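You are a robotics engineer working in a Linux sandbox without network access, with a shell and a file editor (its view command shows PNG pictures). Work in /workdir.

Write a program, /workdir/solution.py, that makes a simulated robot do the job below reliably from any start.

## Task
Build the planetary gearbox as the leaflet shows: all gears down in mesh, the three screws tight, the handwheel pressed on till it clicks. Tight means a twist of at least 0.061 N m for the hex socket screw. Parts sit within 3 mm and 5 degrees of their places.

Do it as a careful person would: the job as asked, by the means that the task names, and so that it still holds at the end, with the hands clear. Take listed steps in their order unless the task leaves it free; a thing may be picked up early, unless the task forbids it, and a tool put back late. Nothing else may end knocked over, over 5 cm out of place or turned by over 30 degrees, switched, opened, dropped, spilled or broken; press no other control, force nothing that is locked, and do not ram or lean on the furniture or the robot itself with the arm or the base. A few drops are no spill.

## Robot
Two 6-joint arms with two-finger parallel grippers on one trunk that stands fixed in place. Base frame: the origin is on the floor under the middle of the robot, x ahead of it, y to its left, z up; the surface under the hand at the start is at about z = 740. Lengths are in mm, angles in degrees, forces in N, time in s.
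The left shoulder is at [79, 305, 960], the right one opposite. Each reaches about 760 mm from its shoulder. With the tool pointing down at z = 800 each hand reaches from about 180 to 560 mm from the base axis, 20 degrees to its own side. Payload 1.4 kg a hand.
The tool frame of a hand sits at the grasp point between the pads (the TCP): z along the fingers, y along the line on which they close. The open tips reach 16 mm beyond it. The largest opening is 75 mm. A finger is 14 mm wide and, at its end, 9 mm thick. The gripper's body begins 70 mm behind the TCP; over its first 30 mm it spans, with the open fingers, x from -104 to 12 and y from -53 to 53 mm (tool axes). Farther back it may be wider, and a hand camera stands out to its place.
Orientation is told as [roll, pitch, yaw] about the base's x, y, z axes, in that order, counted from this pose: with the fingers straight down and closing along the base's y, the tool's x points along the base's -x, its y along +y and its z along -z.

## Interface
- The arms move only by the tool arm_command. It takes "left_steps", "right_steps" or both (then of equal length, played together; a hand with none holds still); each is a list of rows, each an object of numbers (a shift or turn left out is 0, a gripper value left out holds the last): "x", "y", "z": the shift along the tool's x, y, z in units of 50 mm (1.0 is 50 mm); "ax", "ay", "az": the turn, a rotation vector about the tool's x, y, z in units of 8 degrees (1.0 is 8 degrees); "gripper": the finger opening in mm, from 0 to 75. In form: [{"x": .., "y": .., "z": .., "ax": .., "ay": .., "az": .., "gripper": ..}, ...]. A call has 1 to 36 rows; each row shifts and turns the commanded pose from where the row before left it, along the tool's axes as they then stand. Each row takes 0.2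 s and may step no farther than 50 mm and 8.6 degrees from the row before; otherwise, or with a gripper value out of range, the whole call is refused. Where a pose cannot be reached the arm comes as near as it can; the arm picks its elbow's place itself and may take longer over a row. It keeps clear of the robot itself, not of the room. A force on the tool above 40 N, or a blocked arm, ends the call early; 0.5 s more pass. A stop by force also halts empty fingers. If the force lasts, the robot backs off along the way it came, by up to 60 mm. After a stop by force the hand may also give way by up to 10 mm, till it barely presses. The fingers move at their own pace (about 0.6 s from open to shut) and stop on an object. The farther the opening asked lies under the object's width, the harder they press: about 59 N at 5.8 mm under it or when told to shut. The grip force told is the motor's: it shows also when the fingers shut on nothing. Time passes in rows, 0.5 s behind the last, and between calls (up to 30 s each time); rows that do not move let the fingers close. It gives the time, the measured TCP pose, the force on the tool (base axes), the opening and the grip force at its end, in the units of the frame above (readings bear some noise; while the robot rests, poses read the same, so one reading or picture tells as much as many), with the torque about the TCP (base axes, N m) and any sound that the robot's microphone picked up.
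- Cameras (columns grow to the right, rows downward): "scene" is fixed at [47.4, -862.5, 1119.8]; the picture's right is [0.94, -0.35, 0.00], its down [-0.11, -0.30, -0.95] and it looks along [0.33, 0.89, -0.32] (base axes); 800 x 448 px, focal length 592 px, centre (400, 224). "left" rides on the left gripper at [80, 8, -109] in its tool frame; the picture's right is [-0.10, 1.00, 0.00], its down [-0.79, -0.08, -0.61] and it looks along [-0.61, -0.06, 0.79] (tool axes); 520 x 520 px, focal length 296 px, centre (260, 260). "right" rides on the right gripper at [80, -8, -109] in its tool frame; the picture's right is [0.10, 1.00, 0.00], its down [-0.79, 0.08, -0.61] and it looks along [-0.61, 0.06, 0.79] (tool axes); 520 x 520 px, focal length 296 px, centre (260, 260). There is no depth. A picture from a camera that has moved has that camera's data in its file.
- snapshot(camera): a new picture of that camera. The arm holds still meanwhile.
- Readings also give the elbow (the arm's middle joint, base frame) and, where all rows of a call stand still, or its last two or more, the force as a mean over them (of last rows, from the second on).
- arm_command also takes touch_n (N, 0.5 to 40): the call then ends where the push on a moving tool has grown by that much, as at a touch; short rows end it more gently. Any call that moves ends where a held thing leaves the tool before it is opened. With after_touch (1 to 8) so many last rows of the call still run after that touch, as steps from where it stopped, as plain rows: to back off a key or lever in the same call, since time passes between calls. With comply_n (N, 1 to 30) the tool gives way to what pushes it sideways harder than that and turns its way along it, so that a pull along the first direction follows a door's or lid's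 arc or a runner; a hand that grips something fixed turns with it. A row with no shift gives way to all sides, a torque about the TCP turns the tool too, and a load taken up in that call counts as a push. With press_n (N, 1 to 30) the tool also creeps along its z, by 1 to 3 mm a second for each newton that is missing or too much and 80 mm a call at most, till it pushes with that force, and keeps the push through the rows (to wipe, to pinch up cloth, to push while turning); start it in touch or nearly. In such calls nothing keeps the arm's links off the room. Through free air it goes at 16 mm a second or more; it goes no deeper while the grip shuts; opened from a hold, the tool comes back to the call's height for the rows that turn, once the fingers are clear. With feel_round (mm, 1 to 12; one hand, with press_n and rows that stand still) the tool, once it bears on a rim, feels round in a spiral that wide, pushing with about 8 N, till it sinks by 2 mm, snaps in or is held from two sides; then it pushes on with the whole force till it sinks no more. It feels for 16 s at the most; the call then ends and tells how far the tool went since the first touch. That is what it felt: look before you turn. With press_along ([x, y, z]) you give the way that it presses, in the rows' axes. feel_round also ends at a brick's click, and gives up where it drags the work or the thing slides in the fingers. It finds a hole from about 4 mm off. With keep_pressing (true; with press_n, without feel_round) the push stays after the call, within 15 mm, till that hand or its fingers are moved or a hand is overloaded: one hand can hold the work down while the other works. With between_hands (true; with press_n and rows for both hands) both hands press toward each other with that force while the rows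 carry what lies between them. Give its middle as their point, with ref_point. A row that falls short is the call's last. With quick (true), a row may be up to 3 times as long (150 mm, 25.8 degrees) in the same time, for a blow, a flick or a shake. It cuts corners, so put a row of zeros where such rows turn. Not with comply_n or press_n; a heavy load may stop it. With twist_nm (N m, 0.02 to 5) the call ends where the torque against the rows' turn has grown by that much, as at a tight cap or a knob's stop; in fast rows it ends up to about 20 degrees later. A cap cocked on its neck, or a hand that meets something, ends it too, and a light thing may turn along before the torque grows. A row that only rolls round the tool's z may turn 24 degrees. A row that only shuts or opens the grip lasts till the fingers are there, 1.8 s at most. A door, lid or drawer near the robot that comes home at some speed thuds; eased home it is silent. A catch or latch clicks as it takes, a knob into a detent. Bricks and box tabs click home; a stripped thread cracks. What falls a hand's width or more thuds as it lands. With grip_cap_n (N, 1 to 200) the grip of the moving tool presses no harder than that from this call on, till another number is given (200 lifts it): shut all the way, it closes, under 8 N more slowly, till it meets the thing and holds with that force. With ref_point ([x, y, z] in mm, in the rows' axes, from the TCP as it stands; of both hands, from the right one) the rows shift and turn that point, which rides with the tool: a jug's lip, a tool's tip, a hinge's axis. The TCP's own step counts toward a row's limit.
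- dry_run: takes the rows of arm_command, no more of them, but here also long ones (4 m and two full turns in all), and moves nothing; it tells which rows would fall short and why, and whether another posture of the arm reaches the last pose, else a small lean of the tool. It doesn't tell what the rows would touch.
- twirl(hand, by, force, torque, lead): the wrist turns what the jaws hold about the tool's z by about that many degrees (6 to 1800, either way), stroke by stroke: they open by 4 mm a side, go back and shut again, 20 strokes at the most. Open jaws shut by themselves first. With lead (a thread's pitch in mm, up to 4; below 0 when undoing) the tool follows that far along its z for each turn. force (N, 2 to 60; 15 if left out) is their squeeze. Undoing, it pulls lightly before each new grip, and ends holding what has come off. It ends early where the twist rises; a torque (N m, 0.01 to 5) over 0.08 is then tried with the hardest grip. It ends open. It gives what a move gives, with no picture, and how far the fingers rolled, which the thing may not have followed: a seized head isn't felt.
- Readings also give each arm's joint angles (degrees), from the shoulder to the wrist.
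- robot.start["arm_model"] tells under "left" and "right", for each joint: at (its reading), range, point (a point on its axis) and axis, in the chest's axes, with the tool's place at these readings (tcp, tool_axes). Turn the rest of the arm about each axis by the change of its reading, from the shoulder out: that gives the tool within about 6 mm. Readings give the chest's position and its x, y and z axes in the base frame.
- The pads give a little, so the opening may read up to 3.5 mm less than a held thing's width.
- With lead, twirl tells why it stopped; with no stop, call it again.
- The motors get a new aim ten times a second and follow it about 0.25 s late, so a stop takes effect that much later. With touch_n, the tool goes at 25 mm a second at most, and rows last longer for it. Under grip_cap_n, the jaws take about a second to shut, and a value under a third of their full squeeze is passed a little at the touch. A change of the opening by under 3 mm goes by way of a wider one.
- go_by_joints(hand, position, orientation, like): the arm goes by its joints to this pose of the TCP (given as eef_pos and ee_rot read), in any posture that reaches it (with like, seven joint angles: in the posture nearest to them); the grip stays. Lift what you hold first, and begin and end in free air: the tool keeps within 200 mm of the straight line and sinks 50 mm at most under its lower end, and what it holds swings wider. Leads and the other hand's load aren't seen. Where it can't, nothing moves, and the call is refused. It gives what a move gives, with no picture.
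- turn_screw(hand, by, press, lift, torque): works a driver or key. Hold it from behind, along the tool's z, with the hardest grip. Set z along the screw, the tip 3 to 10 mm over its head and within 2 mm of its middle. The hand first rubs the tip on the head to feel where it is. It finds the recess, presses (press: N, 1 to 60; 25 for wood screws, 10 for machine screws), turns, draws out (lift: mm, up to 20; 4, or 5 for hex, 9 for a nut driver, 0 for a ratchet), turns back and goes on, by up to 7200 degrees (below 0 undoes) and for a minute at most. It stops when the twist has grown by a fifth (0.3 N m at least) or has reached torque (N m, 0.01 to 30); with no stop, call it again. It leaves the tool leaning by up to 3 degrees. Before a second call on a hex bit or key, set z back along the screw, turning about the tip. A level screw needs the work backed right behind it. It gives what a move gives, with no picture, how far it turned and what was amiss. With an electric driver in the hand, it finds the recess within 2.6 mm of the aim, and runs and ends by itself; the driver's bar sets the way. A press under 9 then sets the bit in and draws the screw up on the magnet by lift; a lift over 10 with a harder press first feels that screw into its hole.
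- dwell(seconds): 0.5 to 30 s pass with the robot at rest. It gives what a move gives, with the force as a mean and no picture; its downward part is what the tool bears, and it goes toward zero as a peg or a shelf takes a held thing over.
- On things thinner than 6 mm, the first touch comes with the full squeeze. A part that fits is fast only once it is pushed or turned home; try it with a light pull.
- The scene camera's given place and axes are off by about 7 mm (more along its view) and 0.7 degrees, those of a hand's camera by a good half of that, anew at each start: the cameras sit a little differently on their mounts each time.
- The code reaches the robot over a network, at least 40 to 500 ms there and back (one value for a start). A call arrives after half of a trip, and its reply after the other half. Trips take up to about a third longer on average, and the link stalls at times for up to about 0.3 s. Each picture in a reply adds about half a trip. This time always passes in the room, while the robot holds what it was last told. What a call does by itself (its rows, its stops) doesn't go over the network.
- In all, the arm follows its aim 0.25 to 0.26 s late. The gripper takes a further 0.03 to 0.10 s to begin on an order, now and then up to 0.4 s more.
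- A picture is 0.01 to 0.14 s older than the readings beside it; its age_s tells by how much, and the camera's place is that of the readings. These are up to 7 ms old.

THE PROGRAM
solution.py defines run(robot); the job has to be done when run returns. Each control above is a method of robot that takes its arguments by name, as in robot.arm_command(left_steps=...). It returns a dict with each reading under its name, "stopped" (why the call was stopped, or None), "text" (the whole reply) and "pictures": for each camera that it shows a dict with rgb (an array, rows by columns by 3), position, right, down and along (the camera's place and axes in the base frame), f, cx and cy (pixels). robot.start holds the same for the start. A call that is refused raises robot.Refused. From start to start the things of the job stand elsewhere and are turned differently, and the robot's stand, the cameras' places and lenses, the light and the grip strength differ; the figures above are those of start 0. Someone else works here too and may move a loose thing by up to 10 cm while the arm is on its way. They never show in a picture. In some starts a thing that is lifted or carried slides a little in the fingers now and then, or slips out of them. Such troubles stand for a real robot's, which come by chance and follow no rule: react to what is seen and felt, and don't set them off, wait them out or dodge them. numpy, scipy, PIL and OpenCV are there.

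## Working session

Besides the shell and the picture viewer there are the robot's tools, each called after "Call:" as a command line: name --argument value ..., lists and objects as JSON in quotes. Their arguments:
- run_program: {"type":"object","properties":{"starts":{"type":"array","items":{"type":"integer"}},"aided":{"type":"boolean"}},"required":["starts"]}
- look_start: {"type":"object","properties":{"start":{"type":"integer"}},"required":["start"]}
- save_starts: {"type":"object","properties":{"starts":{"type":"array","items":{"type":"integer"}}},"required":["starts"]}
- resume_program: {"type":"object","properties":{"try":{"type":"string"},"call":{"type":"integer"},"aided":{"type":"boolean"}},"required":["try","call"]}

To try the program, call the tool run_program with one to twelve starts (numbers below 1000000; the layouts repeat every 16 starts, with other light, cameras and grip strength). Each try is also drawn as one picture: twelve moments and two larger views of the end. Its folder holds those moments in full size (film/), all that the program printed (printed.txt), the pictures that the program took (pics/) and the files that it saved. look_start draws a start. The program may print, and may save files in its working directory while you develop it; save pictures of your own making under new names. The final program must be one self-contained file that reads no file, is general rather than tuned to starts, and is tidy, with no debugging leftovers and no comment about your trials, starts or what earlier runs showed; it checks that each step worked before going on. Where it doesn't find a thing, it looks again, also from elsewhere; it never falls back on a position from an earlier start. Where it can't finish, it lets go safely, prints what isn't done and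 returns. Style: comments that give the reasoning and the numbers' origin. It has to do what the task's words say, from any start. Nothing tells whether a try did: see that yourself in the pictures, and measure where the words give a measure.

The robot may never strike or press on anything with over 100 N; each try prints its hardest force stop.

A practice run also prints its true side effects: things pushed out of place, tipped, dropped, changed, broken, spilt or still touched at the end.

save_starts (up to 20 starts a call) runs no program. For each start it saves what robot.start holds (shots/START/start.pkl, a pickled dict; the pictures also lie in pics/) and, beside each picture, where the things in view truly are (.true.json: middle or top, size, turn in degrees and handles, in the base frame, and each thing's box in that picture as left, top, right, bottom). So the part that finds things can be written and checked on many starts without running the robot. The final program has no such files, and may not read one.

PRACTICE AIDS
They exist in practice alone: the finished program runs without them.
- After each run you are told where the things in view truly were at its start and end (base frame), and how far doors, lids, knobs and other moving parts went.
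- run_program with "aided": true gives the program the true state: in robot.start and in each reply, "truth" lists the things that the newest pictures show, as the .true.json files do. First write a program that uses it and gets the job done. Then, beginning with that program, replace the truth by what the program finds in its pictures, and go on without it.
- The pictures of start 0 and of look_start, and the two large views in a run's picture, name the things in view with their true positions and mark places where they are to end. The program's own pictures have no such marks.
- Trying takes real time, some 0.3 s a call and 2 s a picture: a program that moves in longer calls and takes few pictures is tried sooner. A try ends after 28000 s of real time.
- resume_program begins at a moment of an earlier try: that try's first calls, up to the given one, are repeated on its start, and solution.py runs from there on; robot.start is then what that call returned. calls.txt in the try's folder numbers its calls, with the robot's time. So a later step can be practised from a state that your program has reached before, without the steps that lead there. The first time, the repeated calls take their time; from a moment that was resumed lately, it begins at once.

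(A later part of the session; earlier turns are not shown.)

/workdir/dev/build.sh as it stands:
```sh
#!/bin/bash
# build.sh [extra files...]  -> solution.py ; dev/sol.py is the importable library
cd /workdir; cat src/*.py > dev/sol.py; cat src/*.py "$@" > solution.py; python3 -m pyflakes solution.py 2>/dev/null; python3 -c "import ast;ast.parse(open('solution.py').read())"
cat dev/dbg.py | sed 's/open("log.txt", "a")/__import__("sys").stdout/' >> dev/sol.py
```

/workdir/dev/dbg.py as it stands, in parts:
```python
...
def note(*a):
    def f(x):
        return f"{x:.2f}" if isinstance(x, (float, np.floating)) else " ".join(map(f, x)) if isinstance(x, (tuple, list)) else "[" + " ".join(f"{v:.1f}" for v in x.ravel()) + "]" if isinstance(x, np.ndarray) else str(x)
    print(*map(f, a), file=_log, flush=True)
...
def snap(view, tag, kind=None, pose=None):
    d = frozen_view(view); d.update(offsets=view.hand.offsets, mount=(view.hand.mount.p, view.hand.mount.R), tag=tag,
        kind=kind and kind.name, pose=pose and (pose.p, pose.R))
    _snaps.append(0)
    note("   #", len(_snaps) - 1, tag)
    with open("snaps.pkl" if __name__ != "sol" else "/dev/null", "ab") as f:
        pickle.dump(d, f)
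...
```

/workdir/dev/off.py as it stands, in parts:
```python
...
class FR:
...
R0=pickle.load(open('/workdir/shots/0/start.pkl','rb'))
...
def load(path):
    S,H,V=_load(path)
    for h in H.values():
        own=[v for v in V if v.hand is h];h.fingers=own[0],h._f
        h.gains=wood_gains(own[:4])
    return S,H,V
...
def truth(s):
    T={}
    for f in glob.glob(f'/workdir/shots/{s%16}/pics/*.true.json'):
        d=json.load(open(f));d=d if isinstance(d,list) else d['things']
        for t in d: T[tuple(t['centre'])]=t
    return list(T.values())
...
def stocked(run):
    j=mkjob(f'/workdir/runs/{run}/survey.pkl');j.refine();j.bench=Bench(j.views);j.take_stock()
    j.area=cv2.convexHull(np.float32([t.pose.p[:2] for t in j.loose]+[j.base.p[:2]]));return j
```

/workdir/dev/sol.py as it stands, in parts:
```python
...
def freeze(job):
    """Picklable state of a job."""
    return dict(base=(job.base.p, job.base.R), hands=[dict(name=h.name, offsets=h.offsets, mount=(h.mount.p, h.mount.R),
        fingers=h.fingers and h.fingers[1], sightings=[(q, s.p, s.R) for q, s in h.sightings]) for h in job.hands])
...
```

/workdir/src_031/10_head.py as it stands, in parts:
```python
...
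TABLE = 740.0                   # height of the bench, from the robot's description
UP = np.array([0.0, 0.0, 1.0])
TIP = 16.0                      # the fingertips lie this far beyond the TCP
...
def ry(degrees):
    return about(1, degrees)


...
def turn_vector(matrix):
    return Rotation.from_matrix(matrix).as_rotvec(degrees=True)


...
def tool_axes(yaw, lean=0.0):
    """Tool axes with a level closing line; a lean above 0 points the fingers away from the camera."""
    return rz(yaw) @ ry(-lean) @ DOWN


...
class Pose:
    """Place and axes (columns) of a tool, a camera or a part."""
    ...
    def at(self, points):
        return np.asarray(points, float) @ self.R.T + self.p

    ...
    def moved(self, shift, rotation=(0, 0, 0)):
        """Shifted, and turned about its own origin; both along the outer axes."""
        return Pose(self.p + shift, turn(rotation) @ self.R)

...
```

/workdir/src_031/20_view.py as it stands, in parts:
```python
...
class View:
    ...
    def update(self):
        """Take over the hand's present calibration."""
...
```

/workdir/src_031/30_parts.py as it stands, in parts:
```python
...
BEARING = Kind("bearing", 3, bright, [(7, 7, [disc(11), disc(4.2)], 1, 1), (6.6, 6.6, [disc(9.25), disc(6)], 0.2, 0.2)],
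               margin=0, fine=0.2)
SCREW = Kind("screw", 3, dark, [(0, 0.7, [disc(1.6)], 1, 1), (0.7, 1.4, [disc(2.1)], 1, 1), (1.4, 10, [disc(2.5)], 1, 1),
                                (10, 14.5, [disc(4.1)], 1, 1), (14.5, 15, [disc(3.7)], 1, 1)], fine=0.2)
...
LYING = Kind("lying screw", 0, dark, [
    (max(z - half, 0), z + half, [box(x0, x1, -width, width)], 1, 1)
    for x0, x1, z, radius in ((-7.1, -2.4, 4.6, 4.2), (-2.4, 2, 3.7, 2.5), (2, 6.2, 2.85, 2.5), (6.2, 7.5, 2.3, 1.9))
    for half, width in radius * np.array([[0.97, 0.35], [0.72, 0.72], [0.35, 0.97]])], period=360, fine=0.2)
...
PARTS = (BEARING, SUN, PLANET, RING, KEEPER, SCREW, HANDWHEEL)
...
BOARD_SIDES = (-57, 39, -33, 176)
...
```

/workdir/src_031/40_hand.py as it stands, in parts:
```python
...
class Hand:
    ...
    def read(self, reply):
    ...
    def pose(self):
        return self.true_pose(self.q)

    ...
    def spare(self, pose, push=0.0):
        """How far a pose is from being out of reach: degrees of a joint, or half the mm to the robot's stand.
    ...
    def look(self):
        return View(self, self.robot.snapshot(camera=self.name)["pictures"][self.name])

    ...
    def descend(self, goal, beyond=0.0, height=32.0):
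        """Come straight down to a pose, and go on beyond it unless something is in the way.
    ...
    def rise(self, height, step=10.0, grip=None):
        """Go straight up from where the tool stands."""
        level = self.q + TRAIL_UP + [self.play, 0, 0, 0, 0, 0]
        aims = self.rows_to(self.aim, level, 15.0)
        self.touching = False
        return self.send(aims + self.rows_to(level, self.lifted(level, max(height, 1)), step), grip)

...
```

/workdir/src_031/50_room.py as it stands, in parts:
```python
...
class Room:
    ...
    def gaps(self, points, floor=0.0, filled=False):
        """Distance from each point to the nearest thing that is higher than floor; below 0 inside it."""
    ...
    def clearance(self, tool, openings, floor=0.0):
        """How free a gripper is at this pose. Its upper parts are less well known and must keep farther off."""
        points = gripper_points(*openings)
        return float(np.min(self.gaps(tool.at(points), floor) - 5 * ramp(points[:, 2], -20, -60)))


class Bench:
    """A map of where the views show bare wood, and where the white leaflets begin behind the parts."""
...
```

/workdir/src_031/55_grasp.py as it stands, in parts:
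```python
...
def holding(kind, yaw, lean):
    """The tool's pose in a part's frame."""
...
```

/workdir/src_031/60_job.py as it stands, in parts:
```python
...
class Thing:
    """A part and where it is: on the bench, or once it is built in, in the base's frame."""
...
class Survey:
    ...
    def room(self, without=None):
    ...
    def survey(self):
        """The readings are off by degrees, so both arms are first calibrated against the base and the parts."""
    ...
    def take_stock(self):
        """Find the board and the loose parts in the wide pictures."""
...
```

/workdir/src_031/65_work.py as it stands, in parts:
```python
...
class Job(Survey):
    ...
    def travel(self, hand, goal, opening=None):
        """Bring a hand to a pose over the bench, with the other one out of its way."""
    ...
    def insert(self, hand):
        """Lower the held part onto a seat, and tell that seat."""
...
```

View /workdir/view/a.png

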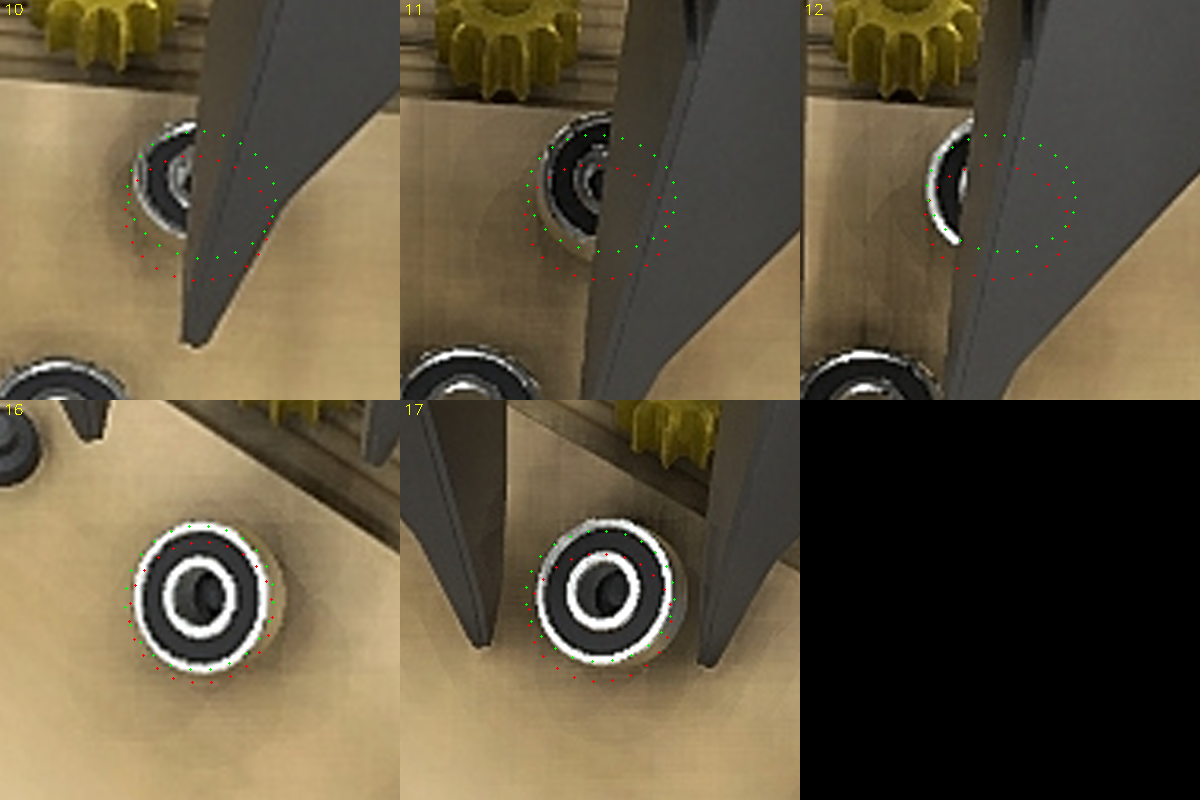

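```bash
cd /workdir && cat src/10_head.py && cat > dev/r8.py <<'E'
def run(robot):
    import traceback
    try:
        job = Job(robot); job.survey(); job.take_stock()
        hand = job.hands[0]; room = job.room()
        def tool(y, d, lean):
            return job.board @ Pose([BOARD_SIDES[0] - d, y, 0]) @ holding(BEARING, 0, lean).moved(-UP * 0.5)
        y = max(range(40, 170, 10), key=lambda y: min(min(room.clearance(tool(y, d, -14).moved(UP * 14), (0,), TABLE + 13), 14) + min(room.gaps(job.board.at([[BOARD_SIDES[0] - 45, y, 1]]))[0], 25) + min(hand.spare(tool(y, d, -14)), 5) for d in (5, 40)))
        note("y", y)
        for lean, opening in ((0, 0), (-14, 0), (-7, 30)):
            job.travel(hand, tool(y, 40, lean).moved(UP * 40), opening)
            z = 0
            for d in (42, 36, 30, 26, 22, 18, 14, 10, 6, 2, -4):
                goal = tool(y, d, lean)
                hand.descend(goal.moved(UP * z), 7, height=32)
                off = job.board.R.T @ (hand.pose.p - goal.p); z = max(off[2], 0)
                note("probe", lean, opening, d, "true d", d - off[0], "z", off[2], hand.force)
                print(lean, opening, round(d - off[0], 1), round(off[2], 1))
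                if d in (30, 18): snap(hand.look(), "probe")
            hand.rise(50)
    except Exception:
        print(traceback.format_exc()[-600:])
E
dev/build.sh dev/dbg.py dev/r8.py; python3 - <<'E'
import sys;sys.path.insert(0,'/workdir/dev')
from off import *
for s in range(16):
    T=truth(s);k=[t for t in T if 'key' in t['name']];b=[t for t in T if 'base' in t['name']]
    print(s,k and (k[0]['centre'],k[0].get('yaw')),b and b[0]['centre'],[t['centre'] for t in T if 'bear' in t['name']])
E
```

```text
"""Build the planetary gearbox with two soft arms and their hand cameras."""
from contextlib import suppress
from functools import lru_cache
from itertools import groupby, product

import cv2
import numpy as np
from scipy.ndimage import map_coordinates
from scipy.optimize import least_squares
from scipy.spatial.transform import Rotation

TABLE = 740.0                   # height of the bench, from the robot's description
UP = np.array([0.0, 0.0, 1.0])
TIP = 16.0                      # the fingertips lie this far beyond the TCP


class Trouble(Exception):
    """A step did not work; the text says which."""


# ---------------------------------------------------------------- geometry

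def about(axis, degrees):
    """Rotation matrix about x, y or z (0, 1, 2); for an array of angles, one matrix each."""
    c, s = np.cos(np.radians(degrees)), np.sin(np.radians(degrees))
    i, j = (axis + 1) % 3, (axis + 2) % 3
    R = np.zeros(np.shape(degrees) + (3, 3))
    R[..., axis, axis], R[..., i, i], R[..., j, j], R[..., i, j], R[..., j, i] = 1, c, c, -s, s
    return R


def rx(degrees):
    return about(0, degrees)


def ry(degrees):
    return about(1, degrees)


def rz(degrees):
    return about(2, degrees)


def turn(vector):
    """Rotation matrix of a rotation vector in degrees."""
    return cv2.Rodrigues(np.radians(np.asarray(vector, float)))[0]


def turn_vector(matrix):
    return Rotation.from_matrix(matrix).as_rotvec(degrees=True)


DOWN = np.diag([-1.0, 1.0, -1.0])       # tool axes at roll = pitch = yaw = 0


def tool_axes(yaw, lean=0.0):
    """Tool axes with a level closing line; a lean above 0 points the fingers away from the camera."""
    return rz(yaw) @ ry(-lean) @ DOWN


def wrap(angle, period=360.0):
    return (angle + period / 2) % period - period / 2


def heading(vector):
    return np.degrees(np.arctan2(vector[1], vector[0]))


def polar(radius, angle, z=0.0):
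    angle = np.radians(angle)
    return np.stack(np.broadcast_arrays(radius * np.cos(angle), radius * np.sin(angle), z), -1)


def circle(radius, z=0.0, count=48):
    return polar(radius, np.arange(count) * 360.0 / count, z)


def flat(vector):
    """Length of the level part of a vector."""
    return float(np.hypot(vector[0], vector[1]))


def shortened(shift, most):
    return shift * min(1.0, most / max(flat(shift), 1e-6))


def slant(axes):
    """Degrees by which a part's own z is off the vertical."""
    return float(np.degrees(np.arccos(np.clip(axes[2, 2], -1, 1))))


class Pose:
    """Place and axes (columns) of a tool, a camera or a part."""

    def __init__(self, place, axes=np.eye(3)):
        self.p = np.array(place, float)
        self.R = np.array(axes, float)

    def __matmul__(self, other):
        return Pose(self.at(other.p), self.R @ other.R)

    def at(self, points):
        return np.asarray(points, float) @ self.R.T + self.p

    def inverse(self):
        return Pose(-self.R.T @ self.p, self.R.T)

    def moved(self, shift, rotation=(0, 0, 0)):
        """Shifted, and turned about its own origin; both along the outer axes."""
        return Pose(self.p + shift, turn(rotation) @ self.R)

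    @property
    def yaw(self):
        return heading(self.R[:, 0])


# -------------------------------------------------------------- kinematics
# Link lengths taken from robot.start["arm_model"]; they give the read pose within 0.2 mm.
SHOULDER_OUT, UPPER_ARM, FOREARM, FOREARM_SIDE, WRIST = 20.2, 264.0, 245.0, 60.0, 73.8
TCP_FROM_WRIST = np.array([44.1, 0.0, 166.6])
# The joints' ranges; the elbow is kept from stretching fully, where it has no hold on the reach.
LOWEST = np.array([-148.0, -88.0, 24.0, -88.0, 2.0, -118.0])
HIGHEST = np.array([173.0, 118.0, 175.0, 88.0, 178.0, 118.0])


def shoulder(side):
    """Where the first axis passes the shoulder's height; side is 1 for right, -1 for left."""
    return np.array([60.0, -300.0 * side, 960.0])


def forward(q, side):
    """The tool's pose at these joint angles; rows of angles give rows of places and axes."""
    q = np.transpose(q)
    R = rz(side * q[0])
    p = shoulder(side) + R @ [SHOULDER_OUT, 0, 0]
    for angle, link in ((q[1], [0, 0, UPPER_ARM]), (q[2], [-FOREARM_SIDE, 0, FOREARM]), (q[3], [0, 0, WRIST])):
        R = R @ ry(angle)
        p = p + R @ link
    R = R @ rx(side * (q[4] - 90)) @ rz(side * q[5])
    return Pose(p + R @ TCP_FROM_WRIST, R)


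def inverse(pose, side):
    """Elbow-up joint angles for a tool pose, or None beyond reach."""
    wrist = pose.p - pose.R @ TCP_FROM_WRIST - shoulder(side)
    swing = heading(wrist)
    wrist, rest = rz(-swing) @ wrist, rz(-swing) @ pose.R
    pitch = np.degrees(np.arctan2(rest[0, 2], rest[2, 2])) % 360
    rest = ry(-pitch) @ rest
    sway = np.degrees(np.arctan2(-rest[1, 2], rest[2, 2]))
    roll = heading((rx(-sway) @ rest)[:, 0])
    x, _, z = wrist - [SHOULDER_OUT, 0, 0] - ry(pitch) @ [0, 0, WRIST]
    forearm = np.hypot(FOREARM, FOREARM_SIDE)
    cosine = (x * x + z * z - UPPER_ARM ** 2 - forearm ** 2) / (2 * UPPER_ARM * forearm)
    if abs(cosine) > 1:
        return None
    bend = np.arccos(cosine)
    upper = np.degrees(np.arctan2(x, z) - np.arctan2(forearm * np.sin(bend), UPPER_ARM + forearm * cosine))
    elbow = np.degrees(bend + np.arctan2(FOREARM_SIDE, FOREARM))
    return np.array([side * swing, upper, elbow, pitch - upper - elbow, 90 + side * sway, side * roll])


def leeway(q):
    """Degrees left to the nearest end of a joint's range."""
    return -90.0 if q is None else float(min(np.min(q - LOWEST), np.min(HIGHEST - q)))

0 ([420.0, -341.0, 813.0], 0.0) [278.0, -87.0, 754.0] [[435.0, -194.0, 761.0], [412.0, -239.0, 755.0], [410.0, -290.0, 755.0]]
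1 ([470.0, -391.0, 813.0], 0.0) [408.0, -127.0, 754.0] [[485.0, -244.0, 761.0], [457.0, -285.0, 755.0], [470.0, -350.0, 755.0]]
2 ([520.0, -391.0, 813.0], 0.0) [445.0, -137.0, 754.0] [[492.0, -281.0, 755.0], [534.0, -263.0, 755.0], [519.0, -346.0, 755.0]]
3 ([470.0, -191.0, 813.0], 0.0) [382.0, 57.0, 754.0] [[445.0, -86.0, 755.0], [485.0, -90.0, 761.0], [485.0, -136.0, 761.0]]
4 ([420.0, -391.0, 813.0], 0.0) [302.0, -154.0, 754.0] [[435.0, -244.0, 761.0], [418.0, -291.0, 755.0], [413.0, -334.0, 755.0]]
5 ([420.0, -291.0, 813.0], 0.0) [308.0, -25.0, 754.0] [[411.0, -146.0, 755.0], [390.0, -193.0, 755.0], [438.0, -222.0, 759.0]]
6 ([420.0, -341.0, 813.0], 0.0) [269.0, -142.0, 754.0] [[418.0, -203.0, 755.0], [396.0, -297.0, 755.0], [406.0, -245.0, 755.0]]
7 ([470.0, -241.0, 813.0], 0.0) [352.0, 19.0, 754.0] [[444.0, -111.0, 755.0], [485.0, -140.0, 761.0], [467.0, -197.0, 755.0]]
8 ([370.0, -391.0, 813.0], 0.0) [245.0, -238.0, 754.0] [[370.0, -251.0, 758.0], [346.0, -318.0, 755.0], [385.0, -336.0, 761.0]]
9 ([520.0, -391.0, 813.0], 0.0) [436.0, -134.0, 754.0] [[535.0, -244.0, 761.0], [516.0, -293.0, 755.0], [500.0, -336.0, 755.0]]
10 [] [345.0, 2.0, 754.0] [[485.0, -144.0, 761.0], [445.0, -171.0, 755.0], [444.0, -246.0, 755.0]]
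11 ([520.0, -241.0, 813.0], 0.0) [411.0, 16.0, 754.0] [[495.0, -143.0, 755.0], [538.0, -111.0, 755.0], [505.0, -198.0, 755.0]]
12 ([520.0, -241.0, 813.0], 0.0) [431.0, 49.0, 754.0] [[521.0, -92.0, 759.0], [518.0, -144.0, 755.0], [515.0, -197.0, 755.0]]
13 ([470.0, -341.0, 813.0], 0.0) [384.0, -102.0, 754.0] [[485.0, -194.0, 761.0], [464.0, -241.0, 755.0], [470.0, -301.0, 755.0]]
14 ([470.0, -341.0, 813.0], 0.0) [346.0, -159.0, 754.0] [[485.0, -194.0, 761.0], [485.0, -240.0, 761.0], [446.0, -277.0, 755.0]]
15 ([470.0, -241.0, 813.0], 0.0) [357.0, 29.0, 754.0] [[485.0, -94.0, 761.0], [440.0, -100.0, 755.0], [462.0, -171.0, 755.0]]
```

Call:
run_program --starts '[1]'

```text
start 1: the program ran to its end; ended at 325 s after 179 calls; force stops 0; side effects: none; picture: runs/032_start1/film.png
truly, at the start (base frame, mm): gearbox base middle [408.0, -127.0, 754.0], turned -94.0 degrees; ball bearing middle [485.0, -244.0, 761.0], turned -90.0 degrees; planet gear middle [379.0, 258.0, 747.0], turned -116.0 degrees; ball bearing middle [457.0, -285.0, 755.0], turned -86.0 degrees; planet gear middle [575.0, 200.0, 747.0], turned -175.0 degrees; ball bearing middle [470.0, -350.0, 755.0], turned -88.0 degrees; planet gear middle [534.0, 137.0, 747.0], turned 127.0 degrees; sun gear middle [543.0, -255.0, 759.0], turned -139.0 degrees; ring gear middle [350.0, 53.0, 747.0], turned 61.0 degrees; three-armed keeper middle [502.0, 5.0, 744.0], turned -180.0 degrees; hex socket screw middle [530.0, -140.0, 747.0], turned -85.0 degrees; hex socket screw middle [461.0, -450.0, 747.0], turned -52.0 degrees; hex socket screw middle [379.0, -247.0, 747.0], turned -123.0 degrees; handwheel middle [327.0, -299.0, 748.0], turned 128.0 degrees; tee handle hex key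 middle [470.0, -391.0, 813.0], turned 0.0 degrees; planetary gearbox leaflet middle [711.0, -130.0, 873.0], turned -92.0 degrees
truly, at the end (base frame, mm): gearbox base middle [408.0, -127.0, 754.0], turned -94.0 degrees; ball bearing middle [485.0, -244.0, 761.0], turned -90.0 degrees; planet gear middle [379.0, 258.0, 747.0], turned -116.0 degrees; ball bearing middle [457.0, -285.0, 755.0], turned -86.0 degrees; planet gear middle [575.0, 200.0, 747.0], turned -175.0 degrees; ball bearing middle [470.0, -350.0, 755.0], turned -88.0 degrees; planet gear middle [534.0, 137.0, 747.0], turned 127.0 degrees; sun gear middle [543.0, -255.0, 759.0], turned -139.0 degrees; ring gear middle [350.0, 53.0, 747.0], turned 61.0 degrees; three-armed keeper middle [502.0, 5.0, 744.0], turned -180.0 degrees; hex socket screw middle [530.0, -140.0, 747.0], turned -85.0 degrees; hex socket screw middle [461.0, -450.0, 747.0], turned -52.0 degrees; hex socket screw middle [285.0, -208.0, 743.0], turned -93.0 degrees; handwheel middle [327.0, -299.0, 748.0], turned 128.0 degrees; tee handle hex key middle [470.0, -391.0, 813.0], turned 0.0 degrees; model plinth middle [421.0, 412.0, 749.0], turned -90.0 degrees
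0 0 42.6 -0.9
0 0 36.2 -0.9
0 0 30.5 -1.0
0 0 26.3 -1.1
0 0 21.4 -0.8
0 0 18.0 -0.8
0 0 14.2 -0.9
0 0 10.6 -0.8
0 0 6.4 -0.9
0 0 1.8 10.6
0 0 -3.9 11.1
-14 0 43.0 0.1
-14 0 36.2 0.1
-14 0 29.7 6.1
-14 0 25.4 6.0
-14 0 22.4 6.4
-14 0 18.2 6.3
-14 0 14.4 6.4
-14 0 9.6 6.5
-14 0 6.0 12.1
-14 0 2.0 12.4
-14 0 -4.1 13.5
-7 30 41.3 -0.7
-7 30 36.0 -0.6
-7 30 29.9 2.2
-7 30 26.0 2.1
-7 30 21.2 2.1
-7 30 17.9 2.3
-7 30 14.1 2.3
-7 30 9.8 2.5
-7 30 7.0 2.4
-7 30 1.4 11.1
-7 30 -4.6 11.6
```

```bash
cd /workdir
cat > dev/r8.py <<'E'
def run(robot):
    import traceback
    try:
        job = Job(robot); job.survey(); job.take_stock()
        hand = job.hands[0]
        job.loose = [t for t in job.loose if t.kind is not SCREW]
        def tool(y, d, yaw, lean, roll):
            R = ry(roll) @ tool_axes(yaw, lean)
            return job.board @ Pose(np.array([BOARD_SIDES[0] - d, y, 0]) - R @ [0, 0, TIP], R)
        for y, yaw, lean, roll, z0, ds in ((135, 0, -21, 0, 2, (90, 72, 64, 56, 48, 40, 37, 34, 31)),
                                       (135, 0, -28, 0, 4, (125, 100, 90, 82, 74, 66, 58, 50, 42, 34)),
                                       (135, 0, -35, 0, 8, (135, 120, 110, 100, 92, 84, 76, 68, 60)),
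                                       (150, 90, 0, 0, 0, (16, 12, 10, 8, 6, 4, 2)),
                                       (150, 90, 0, 20, 2, (48, 36, 30, 26, 22, 18, 14, 10, 6)),
                                       (150, 90, 0, 40, 4, (84, 70, 62, 54, 46, 38, 30, 24, 18, 12, 6))):
            out = []
            try:
                job.travel(hand, tool(y, ds[0], yaw, lean, roll).moved(UP * 45), 0)
                z = z0
                for d in ds:
                    goal = tool(y, d, yaw, lean, roll)
                    hand.descend(goal.moved(UP * z), 7, height=32)
                    off = job.board.R.T @ (hand.pose.p - goal.p); z = max(off[2], 0)
                    note("probe", yaw, lean, roll, d, "true d", d - off[0], "z", off[2], hand.force, turn_vector(hand.pose.R @ goal.R.T))
                    out.append(f"{d - off[0]:.1f}:{off[2]:.1f}")
                    if d == ds[-2]: snap(hand.look(), "probe")
                hand.rise(50)
            except Trouble as e:
                out.append(str(e))
            print(yaw, lean, roll, " ".join(out))
    except Exception:
        print(traceback.format_exc()[-600:])
E
dev/build.sh dev/dbg.py dev/r8.py; grep -E "stock|probe 0|^y " runs/032_start1/log.txt | head -30; python3 - <<'E'
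import sys;sys.path.insert(0,'/workdir/dev')
from off import *
for s in (1,7,11,13,15,12,5):
    T=truth(s);print(s,[(t['name'][:8],t['centre'][:2]) for t in T if t['centre'][1]<0 and t['centre'][0]<480 and 'bear' not in t['name']])
E
```

```text
stock ring gear [350.0 60.6 740.0] 3.79 5.62
stock keeper [502.6 28.8 740.0] 5.70 31.01
stock planet [372.0 267.9 740.0] 3.89 4.32
stock planet [528.1 151.1 740.0] 3.02 9.37
stock planet [567.3 215.2 740.0] 2.08 8.39
stock handwheel [336.7 -294.7 740.0] 5.70 0.00
stock sun gear [551.4 -243.6 740.0] 5.56 12.59
stock bearing [465.8 -275.3 752.0] 3.19 0.00
stock bearing [496.8 -235.7 752.0] 2.41 0.00
stock bearing [480.7 -341.0 752.0] 1.56 0.00
stock screw [474.5 -441.4 740.0] 0.87 0.00
stock screw [388.0 -240.0 740.0] 0.84 0.00
stock screw [535.0 -128.3 740.0] 0.67 0.00
y 110
probe 0 0 42 true d 42.55 z -0.91 [-0.8 -1.1 5.5]
probe 0 0 36 true d 36.25 z -0.90 [0.3 -1.1 6.0]
probe 0 0 30 true d 30.53 z -1.04 [-0.5 -0.4 5.3]
probe 0 0 26 true d 26.34 z -1.07 [-0.2 -0.9 6.7]
probe 0 0 22 true d 21.43 z -0.85 [0.5 0.0 5.6]
probe 0 0 18 true d 18.03 z -0.85 [0.3 0.0 5.2]
probe 0 0 14 true d 14.22 z -0.92 [-1.0 -1.4 5.3]
probe 0 0 10 true d 10.62 z -0.82 [-2.3 -0.5 6.3]
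probe 0 0 6 true d 6.41 z -0.88 [0.8 -0.2 5.8]
probe 0 0 2 true d 1.75 z 10.64 [-0.9 -0.4 12.0]
probe 0 0 -4 true d -3.95 z 11.15 [-0.4 -0.8 6.6]
1 [('gearbox ', [408.0, -127.0]), ('hex sock', [461.0, -450.0]), ('hex sock', [379.0, -247.0]), ('handwhee', [327.0, -299.0]), ('tee hand', [470.0, -391.0])]
7 [('sun gear', [338.0, -89.0]), ('handwhee', [387.0, -266.0]), ('tee hand', [470.0, -241.0])]
11 [('sun gear', [433.0, -115.0]), ('hex sock', [345.0, -221.0])]
13 [('gearbox ', [384.0, -102.0]), ('sun gear', [390.0, -227.0]), ('hex sock', [343.0, -9.0]), ('handwhee', [302.0, -298.0]), ('tee hand', [470.0, -341.0])]
15 [('sun gear', [305.0, -275.0]), ('hex sock', [323.0, -126.0]), ('tee hand', [470.0, -241.0])]
12 [('hex sock', [440.0, -148.0]), ('hex sock', [451.0, -186.0]), ('handwhee', [359.0, -124.0])]
5 [('gearbox ', [308.0, -25.0]), ('sun gear', [287.0, -231.0]), ('three-ar', [469.0, -33.0]), ('hex sock', [467.0, -134.0]), ('tee hand', [420.0, -291.0])]
```

Call:
run_program --starts '[1]'

```text
start 1: the program ran to its end; ended at 414 s after 230 calls; force stops 0; side effects: none; picture: runs/033_start1/film.png
truly, at the start (base frame, mm): gearbox base middle [408.0, -127.0, 754.0], turned -94.0 degrees; ball bearing middle [485.0, -244.0, 761.0], turned -90.0 degrees; planet gear middle [379.0, 258.0, 747.0], turned -116.0 degrees; ball bearing middle [457.0, -285.0, 755.0], turned -86.0 degrees; planet gear middle [575.0, 200.0, 747.0], turned -175.0 degrees; ball bearing middle [470.0, -350.0, 755.0], turned -88.0 degrees; planet gear middle [534.0, 137.0, 747.0], turned 127.0 degrees; sun gear middle [543.0, -255.0, 759.0], turned -139.0 degrees; ring gear middle [350.0, 53.0, 747.0], turned 61.0 degrees; three-armed keeper middle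 [502.0, 5.0, 744.0], turned -180.0 degrees; hex socket screw middle [530.0, -140.0, 747.0], turned -85.0 degrees; hex socket screw middle [461.0, -450.0, 747.0], turned -52.0 degrees; hex socket screw middle [379.0, -247.0, 747.0], turned -123.0 degrees; handwheel middle [327.0, -299.0, 748.0], turned 128.0 degrees; tee handle hex key middle [470.0, -391.0, 813.0], turned 0.0 degrees; planetary gearbox leaflet middle [711.0, -130.0, 873.0], turned -92.0 degrees
truly, at the end (base frame, mm): gearbox base middle [408.0, -127.0, 754.0], turned -94.0 degrees; ball bearing middle [485.0, -244.0, 761.0], turned -90.0 degrees; planet gear middle [379.0, 258.0, 747.0], turned -116.0 degrees; ball bearing middle [458.0, -285.0, 755.0], turned -86.0 degrees; planet gear middle [575.0, 200.0, 747.0], turned -175.0 degrees; ball bearing middle [470.0, -350.0, 755.0], turned -88.0 degrees; planet gear middle [534.0, 137.0, 747.0], turned 127.0 degrees; sun gear middle [543.0, -255.0, 759.0], turned -139.0 degrees; ring gear middle [350.0, 53.0, 747.0], turned 61.0 degrees; three-armed keeper middle [502.0, 5.0, 744.0], turned -180.0 degrees; hex socket screw middle [530.0, -140.0, 747.0], turned -85.0 degrees; hex socket screw middle [461.0, -450.0, 747.0], turned -52.0 degrees; hex socket screw middle [378.0, -242.0, 743.0], turned 119.0 degrees; handwheel middle [327.0, -299.0, 748.0], turned 128.0 degrees; tee handle hex key middle [470.0, -391.0, 813.0], turned 0.0 degrees; model plinth middle [421.0, 412.0, 749.0], turned -90.0 degrees
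0 -21 0 91.1:4.5 74.4:3.0 64.2:12.9 56.2:12.0 49.2:9.8 45.5:8.9 38.0:3.3 34.3:12.6 31.0:12.6
0 -28 0 127.2:4.8 103.0:5.3 91.8:5.3 84.2:5.0 76.1:7.4 66.8:6.8 60.6:7.9 53.2:12.9 42.8:13.2 34.0:17.3
0 -35 0 139.3:10.0 122.1:9.8 113.0:15.3 102.2:14.7 95.4:15.4 85.4:16.8 77.8:21.3 70.6:22.9 65.7:44.8
90 0 0 17.1:-0.9 12.7:-0.9 11.1:-0.7 8.0:-0.7 6.8:-1.1 4.0:10.7 2.4:11.0
90 0 20 49.5:9.3 37.0:8.1 30.6:5.6 26.2:3.5 22.2:2.9 18.6:2.9 15.0:3.1 11.3:4.0 5.8:14.7
90 0 40 85.8:6.3 75.1:6.3 70.1:28.7 a place is out of reach
```

```bash
cd /workdir && python3 - <<'E'
import sys;sys.path.insert(0,'/workdir/dev')
from off import *
for s in range(16):
    T=truth(s);k=[t for t in T if 'key' in t['name']]
    if not k: continue
    k=np.array(k[0]['centre']);print(s,k[:2],[(t['name'][:8],(np.array(t['centre'])-k)[:2].tolist()) for t in T if -230<t['centre'][0]-k[0]<-0 and 20<t['centre'][1]-k[1]<330 and 'key' not in t['name']])
E
grep -E "probe 90" runs/033_start1/log.txt
```

```text
0 [ 420. -341.] [('gearbox ', [-142.0, 254.0]), ('ball bea', [-8.0, 102.0]), ('ball bea', [-10.0, 51.0]), ('handwhee', [-110.0, 75.0])]
1 [ 470. -391.] [('gearbox ', [-62.0, 264.0]), ('ball bea', [-13.0, 106.0]), ('hex sock', [-91.0, 144.0]), ('handwhee', [-143.0, 92.0])]
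2 [ 520. -391.] [('gearbox ', [-75.0, 254.0]), ('ball bea', [-28.0, 110.0]), ('ball bea', [-1.0, 45.0]), ('sun gear', [-180.0, 323.0]), ('handwhee', [-115.0, 88.0])]
3 [ 470. -191.] [('gearbox ', [-88.0, 248.0]), ('ball bea', [-25.0, 105.0]), ('hex sock', [-182.0, 199.0]), ('handwhee', [-143.0, 128.0])]
4 [ 420. -391.] [('gearbox ', [-118.0, 237.0]), ('ball bea', [-2.0, 100.0]), ('ball bea', [-7.0, 57.0]), ('hex sock', [-80.0, 39.0])]
5 [ 420. -291.] [('gearbox ', [-112.0, 266.0]), ('ball bea', [-9.0, 145.0]), ('ball bea', [-30.0, 98.0]), ('sun gear', [-133.0, 60.0])]
6 [ 420. -341.] [('gearbox ', [-151.0, 199.0]), ('ball bea', [-2.0, 138.0]), ('ball bea', [-24.0, 44.0]), ('planet g', [-18.0, 239.0]), ('ball bea', [-14.0, 96.0])]
7 [ 470. -241.] [('gearbox ', [-118.0, 260.0]), ('ball bea', [-26.0, 130.0]), ('ball bea', [-3.0, 44.0]), ('sun gear', [-132.0, 152.0])]
8 [ 370. -391.] [('gearbox ', [-125.0, 153.0]), ('ball bea', [-24.0, 73.0]), ('hex sock', [-59.0, 311.0]), ('handwhee', [-168.0, 25.0])]
9 [ 520. -391.] [('gearbox ', [-84.0, 257.0]), ('ball bea', [-4.0, 98.0]), ('ball bea', [-20.0, 55.0]), ('sun gear', [-133.0, 79.0]), ('hex sock', [-98.0, 144.0])]
11 [ 520. -241.] [('gearbox ', [-109.0, 257.0]), ('ball bea', [-25.0, 98.0]), ('ball bea', [-15.0, 43.0]), ('sun gear', [-87.0, 126.0])]
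12 [ 520. -241.] [('gearbox ', [-89.0, 290.0]), ('ball bea', [-2.0, 97.0]), ('ball bea', [-5.0, 44.0]), ('hex sock', [-80.0, 93.0]), ('hex sock', [-69.0, 55.0]), ('handwhee', [-161.0, 117.0])]
13 [ 470. -341.] [('gearbox ', [-86.0, 239.0]), ('ball bea', [-6.0, 100.0]), ('sun gear', [-80.0, 114.0]), ('handwhee', [-168.0, 43.0])]
14 [ 470. -341.] [('gearbox ', [-124.0, 182.0]), ('planet g', [-139.0, 310.0]), ('ball bea', [-24.0, 64.0]), ('handwhee', [-151.0, 53.0])]
15 [ 470. -241.] [('gearbox ', [-113.0, 270.0]), ('ball bea', [-30.0, 141.0]), ('ball bea', [-8.0, 70.0]), ('hex sock', [-147.0, 115.0])]
probe 90 0 0 16 true d 17.09 z -0.86 [0.0 -0.2 5.4] [0.3 0.1 -0.3]
probe 90 0 0 12 true d 12.69 z -0.86 [-0.3 -0.2 6.0] [0.1 0.2 -0.5]
probe 90 0 0 10 true d 11.09 z -0.71 [-1.3 -0.3 5.0] [0.1 0.1 0.4]
probe 90 0 0 8 true d 7.99 z -0.71 [-0.9 -0.2 5.2] [-0.0 0.2 0.2]
probe 90 0 0 6 true d 6.80 z -1.05 [-3.0 -0.8 6.4] [-0.1 -0.1 0.2]
probe 90 0 0 4 true d 4.05 z 10.73 [-2.4 0.2 13.0] [-0.5 -0.0 0.1]
probe 90 0 0 2 true d 2.44 z 11.02 [-0.2 0.1 6.0] [0.1 0.1 0.2]
probe 90 0 20 48 true d 49.55 z 9.35 [-0.5 -0.6 8.4] [-0.8 0.4 0.3]
probe 90 0 20 36 true d 37.02 z 8.13 [-1.2 0.0 4.5] [-0.0 0.2 0.1]
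probe 90 0 20 30 true d 30.60 z 5.59 [0.3 0.2 4.0] [-0.0 0.0 0.0]
probe 90 0 20 26 true d 26.19 z 3.50 [1.5 -0.9 2.7] [-0.0 0.1 -0.1]
probe 90 0 20 22 true d 22.19 z 2.92 [0.1 0.5 4.2] [-0.1 0.1 -0.2]
probe 90 0 20 18 true d 18.59 z 2.93 [-1.4 -0.1 5.7] [-0.1 0.1 -0.4]
probe 90 0 20 14 true d 15.01 z 3.09 [-0.9 -0.1 4.6] [-0.2 0.5 -0.6]
probe 90 0 20 10 true d 11.29 z 3.95 [0.4 -0.2 5.2] [-0.1 0.3 -0.1]
probe 90 0 20 6 true d 5.82 z 14.71 [-0.8 -0.5 8.7] [-0.1 0.0 -0.3]
probe 90 0 40 84 true d 85.78 z 6.33 [-1.1 -1.3 4.1] [-0.7 0.7 0.4]
probe 90 0 40 70 true d 75.15 z 6.32 [-1.7 -0.4 5.2] [-0.3 0.4 0.2]
probe 90 0 40 62 true d 70.11 z 28.72 [-0.2 -0.1 -0.4] [-0.1 -0.4 -0.4]
```

```bash
cd /workdir && python3 - <<'E'
s=open('dev/r8.py').read()
a=s.index("        for y, yaw, lean, roll, z0, ds in");b=s.index("            out = []")
s=s[:a]+'''        for y, yaw, lean, roll, z0, ds in ((125, 0, -21, 0, 2, (90, 72, 64, 56, 48, 40, 37, 34, 31)),
                                       (125, 0, -28, 0, 4, (125, 100, 90, 82, 76, 70, 64, 58, 52, 46, 40)),
                                       (125, 0, -33, 0, 8, (140, 125, 110, 100, 92, 84, 76, 68, 60)),
                                       (120, 90, 0, 20, 2, (48, 36, 30, 24, 18, 14, 11, 9, 7)),
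                                       (120, 90, 0, 38, 4, (90, 60, 52, 44, 36, 30, 24, 18, 14))):
'''+s[b:]
open('dev/r8.py','w').write(s)
E
dev/build.sh dev/dbg.py dev/r8.py
```

```text
(no output)
```

Call:
run_program --starts '[4]'

```text
start 4: the program ran to its end; ended at 461 s after 226 calls; force stops 0; side effects: none; picture: runs/034_start4/film.png
truly, at the start (base frame, mm): gearbox base middle [302.0, -154.0, 754.0], turned 23.0 degrees; ball bearing middle [435.0, -244.0, 761.0], turned -90.0 degrees; planet gear middle [261.0, 249.0, 747.0], turned 37.0 degrees; ball bearing middle [418.0, -291.0, 755.0], turned -85.0 degrees; planet gear middle [504.0, 79.0, 747.0], turned -77.0 degrees; ball bearing middle [413.0, -334.0, 755.0], turned -86.0 degrees; planet gear middle [550.0, 215.0, 747.0], turned -35.0 degrees; sun gear middle [298.0, -375.0, 759.0], turned 34.0 degrees; ring gear middle [298.0, 99.0, 747.0], turned 31.0 degrees; three-armed keeper middle [476.0, -40.0, 744.0], turned -23.0 degrees; hex socket screw middle [340.0, -352.0, 747.0], turned -125.0 degrees; hex socket screw middle [443.0, -65.0, 747.0], turned -123.0 degrees; hex socket screw middle [511.0, -242.0, 747.0], turned 107.0 degrees; handwheel middle [456.0, -165.0, 748.0], turned 6.0 degrees; tee handle hex key middle [420.0, -391.0, 813.0], turned 0.0 degrees; planetary gearbox leaflet middle [680.0, -58.0, 873.0], turned -90.0 degrees
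truly, at the end (base frame, mm): gearbox base middle [302.0, -154.0, 754.0], turned 23.0 degrees; ball bearing middle [435.0, -244.0, 761.0], turned -90.0 degrees; planet gear middle [261.0, 249.0, 747.0], turned 37.0 degrees; ball bearing middle [418.0, -291.0, 755.0], turned -85.0 degrees; planet gear middle [504.0, 79.0, 747.0], turned -77.0 degrees; ball bearing middle [413.0, -334.0, 755.0], turned -86.0 degrees; planet gear middle [550.0, 215.0, 747.0], turned -35.0 degrees; sun gear middle [298.0, -375.0, 759.0], turned 34.0 degrees; ring gear middle [298.0, 99.0, 747.0], turned 31.0 degrees; three-armed keeper middle [476.0, -40.0, 744.0], turned -23.0 degrees; hex socket screw middle [340.0, -352.0, 747.0], turned -125.0 degrees; hex socket screw middle [443.0, -65.0, 747.0], turned -123.0 degrees; hex socket screw middle [511.0, -242.0, 747.0], turned 107.0 degrees; handwheel middle [456.0, -165.0, 748.0], turned 6.0 degrees; tee handle hex key middle [420.0, -391.0, 813.0], turned 0.0 degrees; model plinth middle [371.0, 412.0, 749.0], turned -90.0 degrees
0 -21 0 91.7:4.8 73.9:5.2 65.8:5.1 56.8:5.5 48.7:5.7 40.2:5.5 37.8:5.7 35.9:5.8 30.8:14.8
0 -28 0 126.1:7.2 102.6:7.5 91.5:7.6 83.3:7.9 78.4:8.4 71.8:8.1 65.3:10.0 59.9:10.7 53.2:12.9 46.9:16.2 40.4:16.1
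0 -33 0 142.6:10.5 128.4:10.6 114.9:10.6 102.6:13.6 94.6:13.6 86.1:16.5 78.1:16.9 70.7:17.0 62.1:20.7
90 0 20 47.9:4.8 36.2:4.9 29.9:5.1 24.1:5.1 17.8:5.3 13.7:5.2 10.9:5.4 9.6:6.5 9.2:6.7
90 0 38 92.2:7.9 61.5:8.4 53.4:8.5 46.4:8.7 38.0:8.7 31.3:8.9 25.9:8.9 19.8:9.1 17.3:9.0
```

```bash
cd /workdir
ls runs | grep -E "^03[01]"; cat dev/t76.py; cat > dev/cache.py <<'E'
from off import *
import off, os
from multiprocessing import Pool
def cached(run):
    f=f'/workdir/dev/cache/{run}.pkl'
    if not os.path.exists(f):
        j=stocked(run)
        pickle.dump(dict(state=freeze(j), loose=[(t.kind.name,t.pose.p,t.pose.R) for t in j.loose], board=(j.board.p,j.board.R), bench=j.bench.__dict__, area=j.area),open(f,'wb'))
    S=pickle.load(open(f,'rb'));j=Job(FR(R0))
    for h,d in zip(j.hands,S['state']['hands']): h.offsets,h.mount=d['offsets'],Pose(*d['mount'])
    j.base,j.board,j.area=Pose(*S['state']['base']),Pose(*S['board']),S['area']
    j.bench=Bench.__new__(Bench);j.bench.__dict__.update(S['bench'])
    K={k.name:k for k in (*PARTS,LYING)};j.loose=[Thing(K[n],Pose(p,R)) for n,p,R in S['loose']]
    return j
def one(run):
    import sol;sol.note=lambda *a:0
    cached(run);return run
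if __name__=='__main__':
    os.makedirs('/workdir/dev/cache',exist_ok=True)
    runs=sorted(os.path.basename(d) for a in sys.argv[1:] for d in glob.glob(f'/workdir/runs/{a}*') if os.path.exists(d+'/survey.pkl'))
    with Pool(2,maxtasksperchild=1) as p: print(p.map(one,runs,1))
E
cd dev && time python3 cache.py 030 031 2>&1 | tail -3
```

```text
030_start144
030_start145
030_start147
030_start149
030_start150
030_start151
030_start152
030_start154
030_start155
030_start157
030_start158
030_start159
031_start160
031_start162
031_start163
031_start164
031_start165
031_start166
031_start167
031_start168
031_start169
031_start171
031_start172
031_start173
from off import *
import sol
sol.note=lambda *a:0
j=stocked('030_start155')
j.loose=[t for t in j.loose if t.kind is HANDWHEEL]
th=Thing(LYING,Pose([641,-284,740],rz(138)));j.loose.append(th)
room=j.room(th);h=j.hands[0]
for way in range(-180,180,15):
    print(way,' '.join(f"{best_pick(h,room,th,l,way)[0]:5.1f}" for l in LEANS+(-35,-42)))
print(LEANS)
Still running in the background as job /tmp/bash_jobs.1000/b59885d24da8 (pid 23395).
```

```bash
cd /workdir && for r in runs/03[01]_*; do echo $r $(awk '/^== /{p=($2=="ring")} p&&/^== /{printf "| %s %s %s ",$7,$8,$9} p&&/^ touch/{printf "touch %s ",$4} p&&/^ shut/{printf "shut %s %s%s%s ",$2,$4,","$5,","$6} p&&/^ held/&&n++<1{printf "held %s %s %s sc %s ",$2,$3,$4,$9} p&&/^!!/{printf "TROUBLE "} p&&/^ @ in/{printf "i"}' $r/log.txt); done
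```

```text
runs/030_start144 | direct left 0 touch 0.3] shut 9.00 [-1.5,-1.8,0.7] held [0.6 -49.5 17.1] sc 0.82 iiiii
runs/030_start145 | direct right 0 touch 5.1] shut 9.30 [0.2,-0.2,-0.1] held [0.3 49.8 18.1] sc 0.89 i
runs/030_start147 | direct left 0 touch -1.6] shut 10.30 [1.1,0.7,1.1] held [-8.6 -50.8 16.4] sc 0.93 i
runs/030_start149 | direct left 0 touch -2.8] shut 10.30 [1.6,0.2,1.6] held [-7.3 -50.6 16.0] sc 0.94 i
runs/030_start150 | direct right 0 touch 6.2] shut 9.20 [0.2,-0.3,-0.8] held [-0.2 50.0 19.1] sc 0.91 TROUBLE | direct right 0 touch 5.5] shut 9.20 [-1.1,-0.7,-1.3] iiii
runs/030_start151 | direct left 0 touch 0.8] shut 9.10 [-2.9,1.6,0.9] held [-1.6 49.6 17.3] sc 0.83 iii
runs/030_start152 | direct right -7 touch 8.2] shut 8.90 [-0.3,-0.3,-0.3] held [0.0 -48.4 19.0] sc 0.71 iiiiiiiiiiiTROUBLE | direct right -7 touch 3.9] shut 9.30 [0.1,1.4,-4.7] i
runs/030_start154 | direct left 0 touch -1.9] shut 10.40 [0.4,0.5,0.0] held [-6.4 51.2 17.9] sc 0.92 i
runs/030_start155 | direct left 0 touch 0.8] shut 9.10 [-1.0,1.8,0.5] held [-1.1 49.7 17.8] sc 0.82 i
runs/030_start157 | direct right 0 touch 4.5] shut 9.40 [0.8,-0.0,-2.4] held [-0.6 -51.6 20.5] sc 0.94 i
runs/030_start158 | direct right 0 touch 6.8] shut 9.70 [0.8,0.2,0.4] held [0.1 50.6 17.7] sc 0.93 i
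runs/030_start159 | direct left 0 touch -1.4] shut 9.50 [0.7,0.8,1.4] held [-7.5 51.4 16.7] sc 0.96 i
runs/031_start160 | direct left 0 touch -1.8] shut 10.00 [0.9,0.6,1.6] held [-8.3 -51.5 17.2] sc 0.96 i
runs/031_start162 | direct right 0 touch 4.7] shut 9.20 [-1.9,-2.4,-2.1] held [-1.5 -51.5 20.1] sc 0.95 i
runs/031_start163 | direct left 0 touch -2.0] shut 10.70 [1.3,1.6,1.6] held [-9.3 -51.6 17.3] sc 0.95 i
runs/031_start164 | direct right 0 touch 9.1] shut 9.50 [-0.8,1.4,-1.7] held [1.1 51.2 21.2] sc 0.95 i
runs/031_start165 | direct right 0 touch 4.0] shut 9.50 [-0.1,0.3,-1.4] held [0.1 51.3 20.7] sc 0.96 i
runs/031_start166 | direct right 0 touch 6.6] shut 9.50 [-0.6,-0.5,-0.8] held [1.0 51.5 21.0] sc 0.95 ii
runs/031_start167 | direct left 0 touch 0.8] shut 9.40 [-0.7,-0.2,-0.2] held [-0.3 51.7 21.4] sc 0.97 TROUBLE | direct left 0 touch 1.1] shut 9.00 [-1.6,1.1,1.2] i
runs/031_start168
runs/031_start169
runs/031_start171 | direct left 0 touch 0.6] shut 9.60 [-0.8,-0.6,-0.9] held [-0.5 -51.6 21.6] sc 0.97 i
runs/031_start172 | direct left 0 touch -0.2] shut 9.40 [-1.0,-1.0,0.7] held [-0.0 -52.0 19.9] sc 0.96 i
runs/031_start173 | direct right 0 touch 5.9] shut 9.20 [-1.3,0.7,-0.0] held [1.4 51.2 19.2] sc 0.95 i
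```

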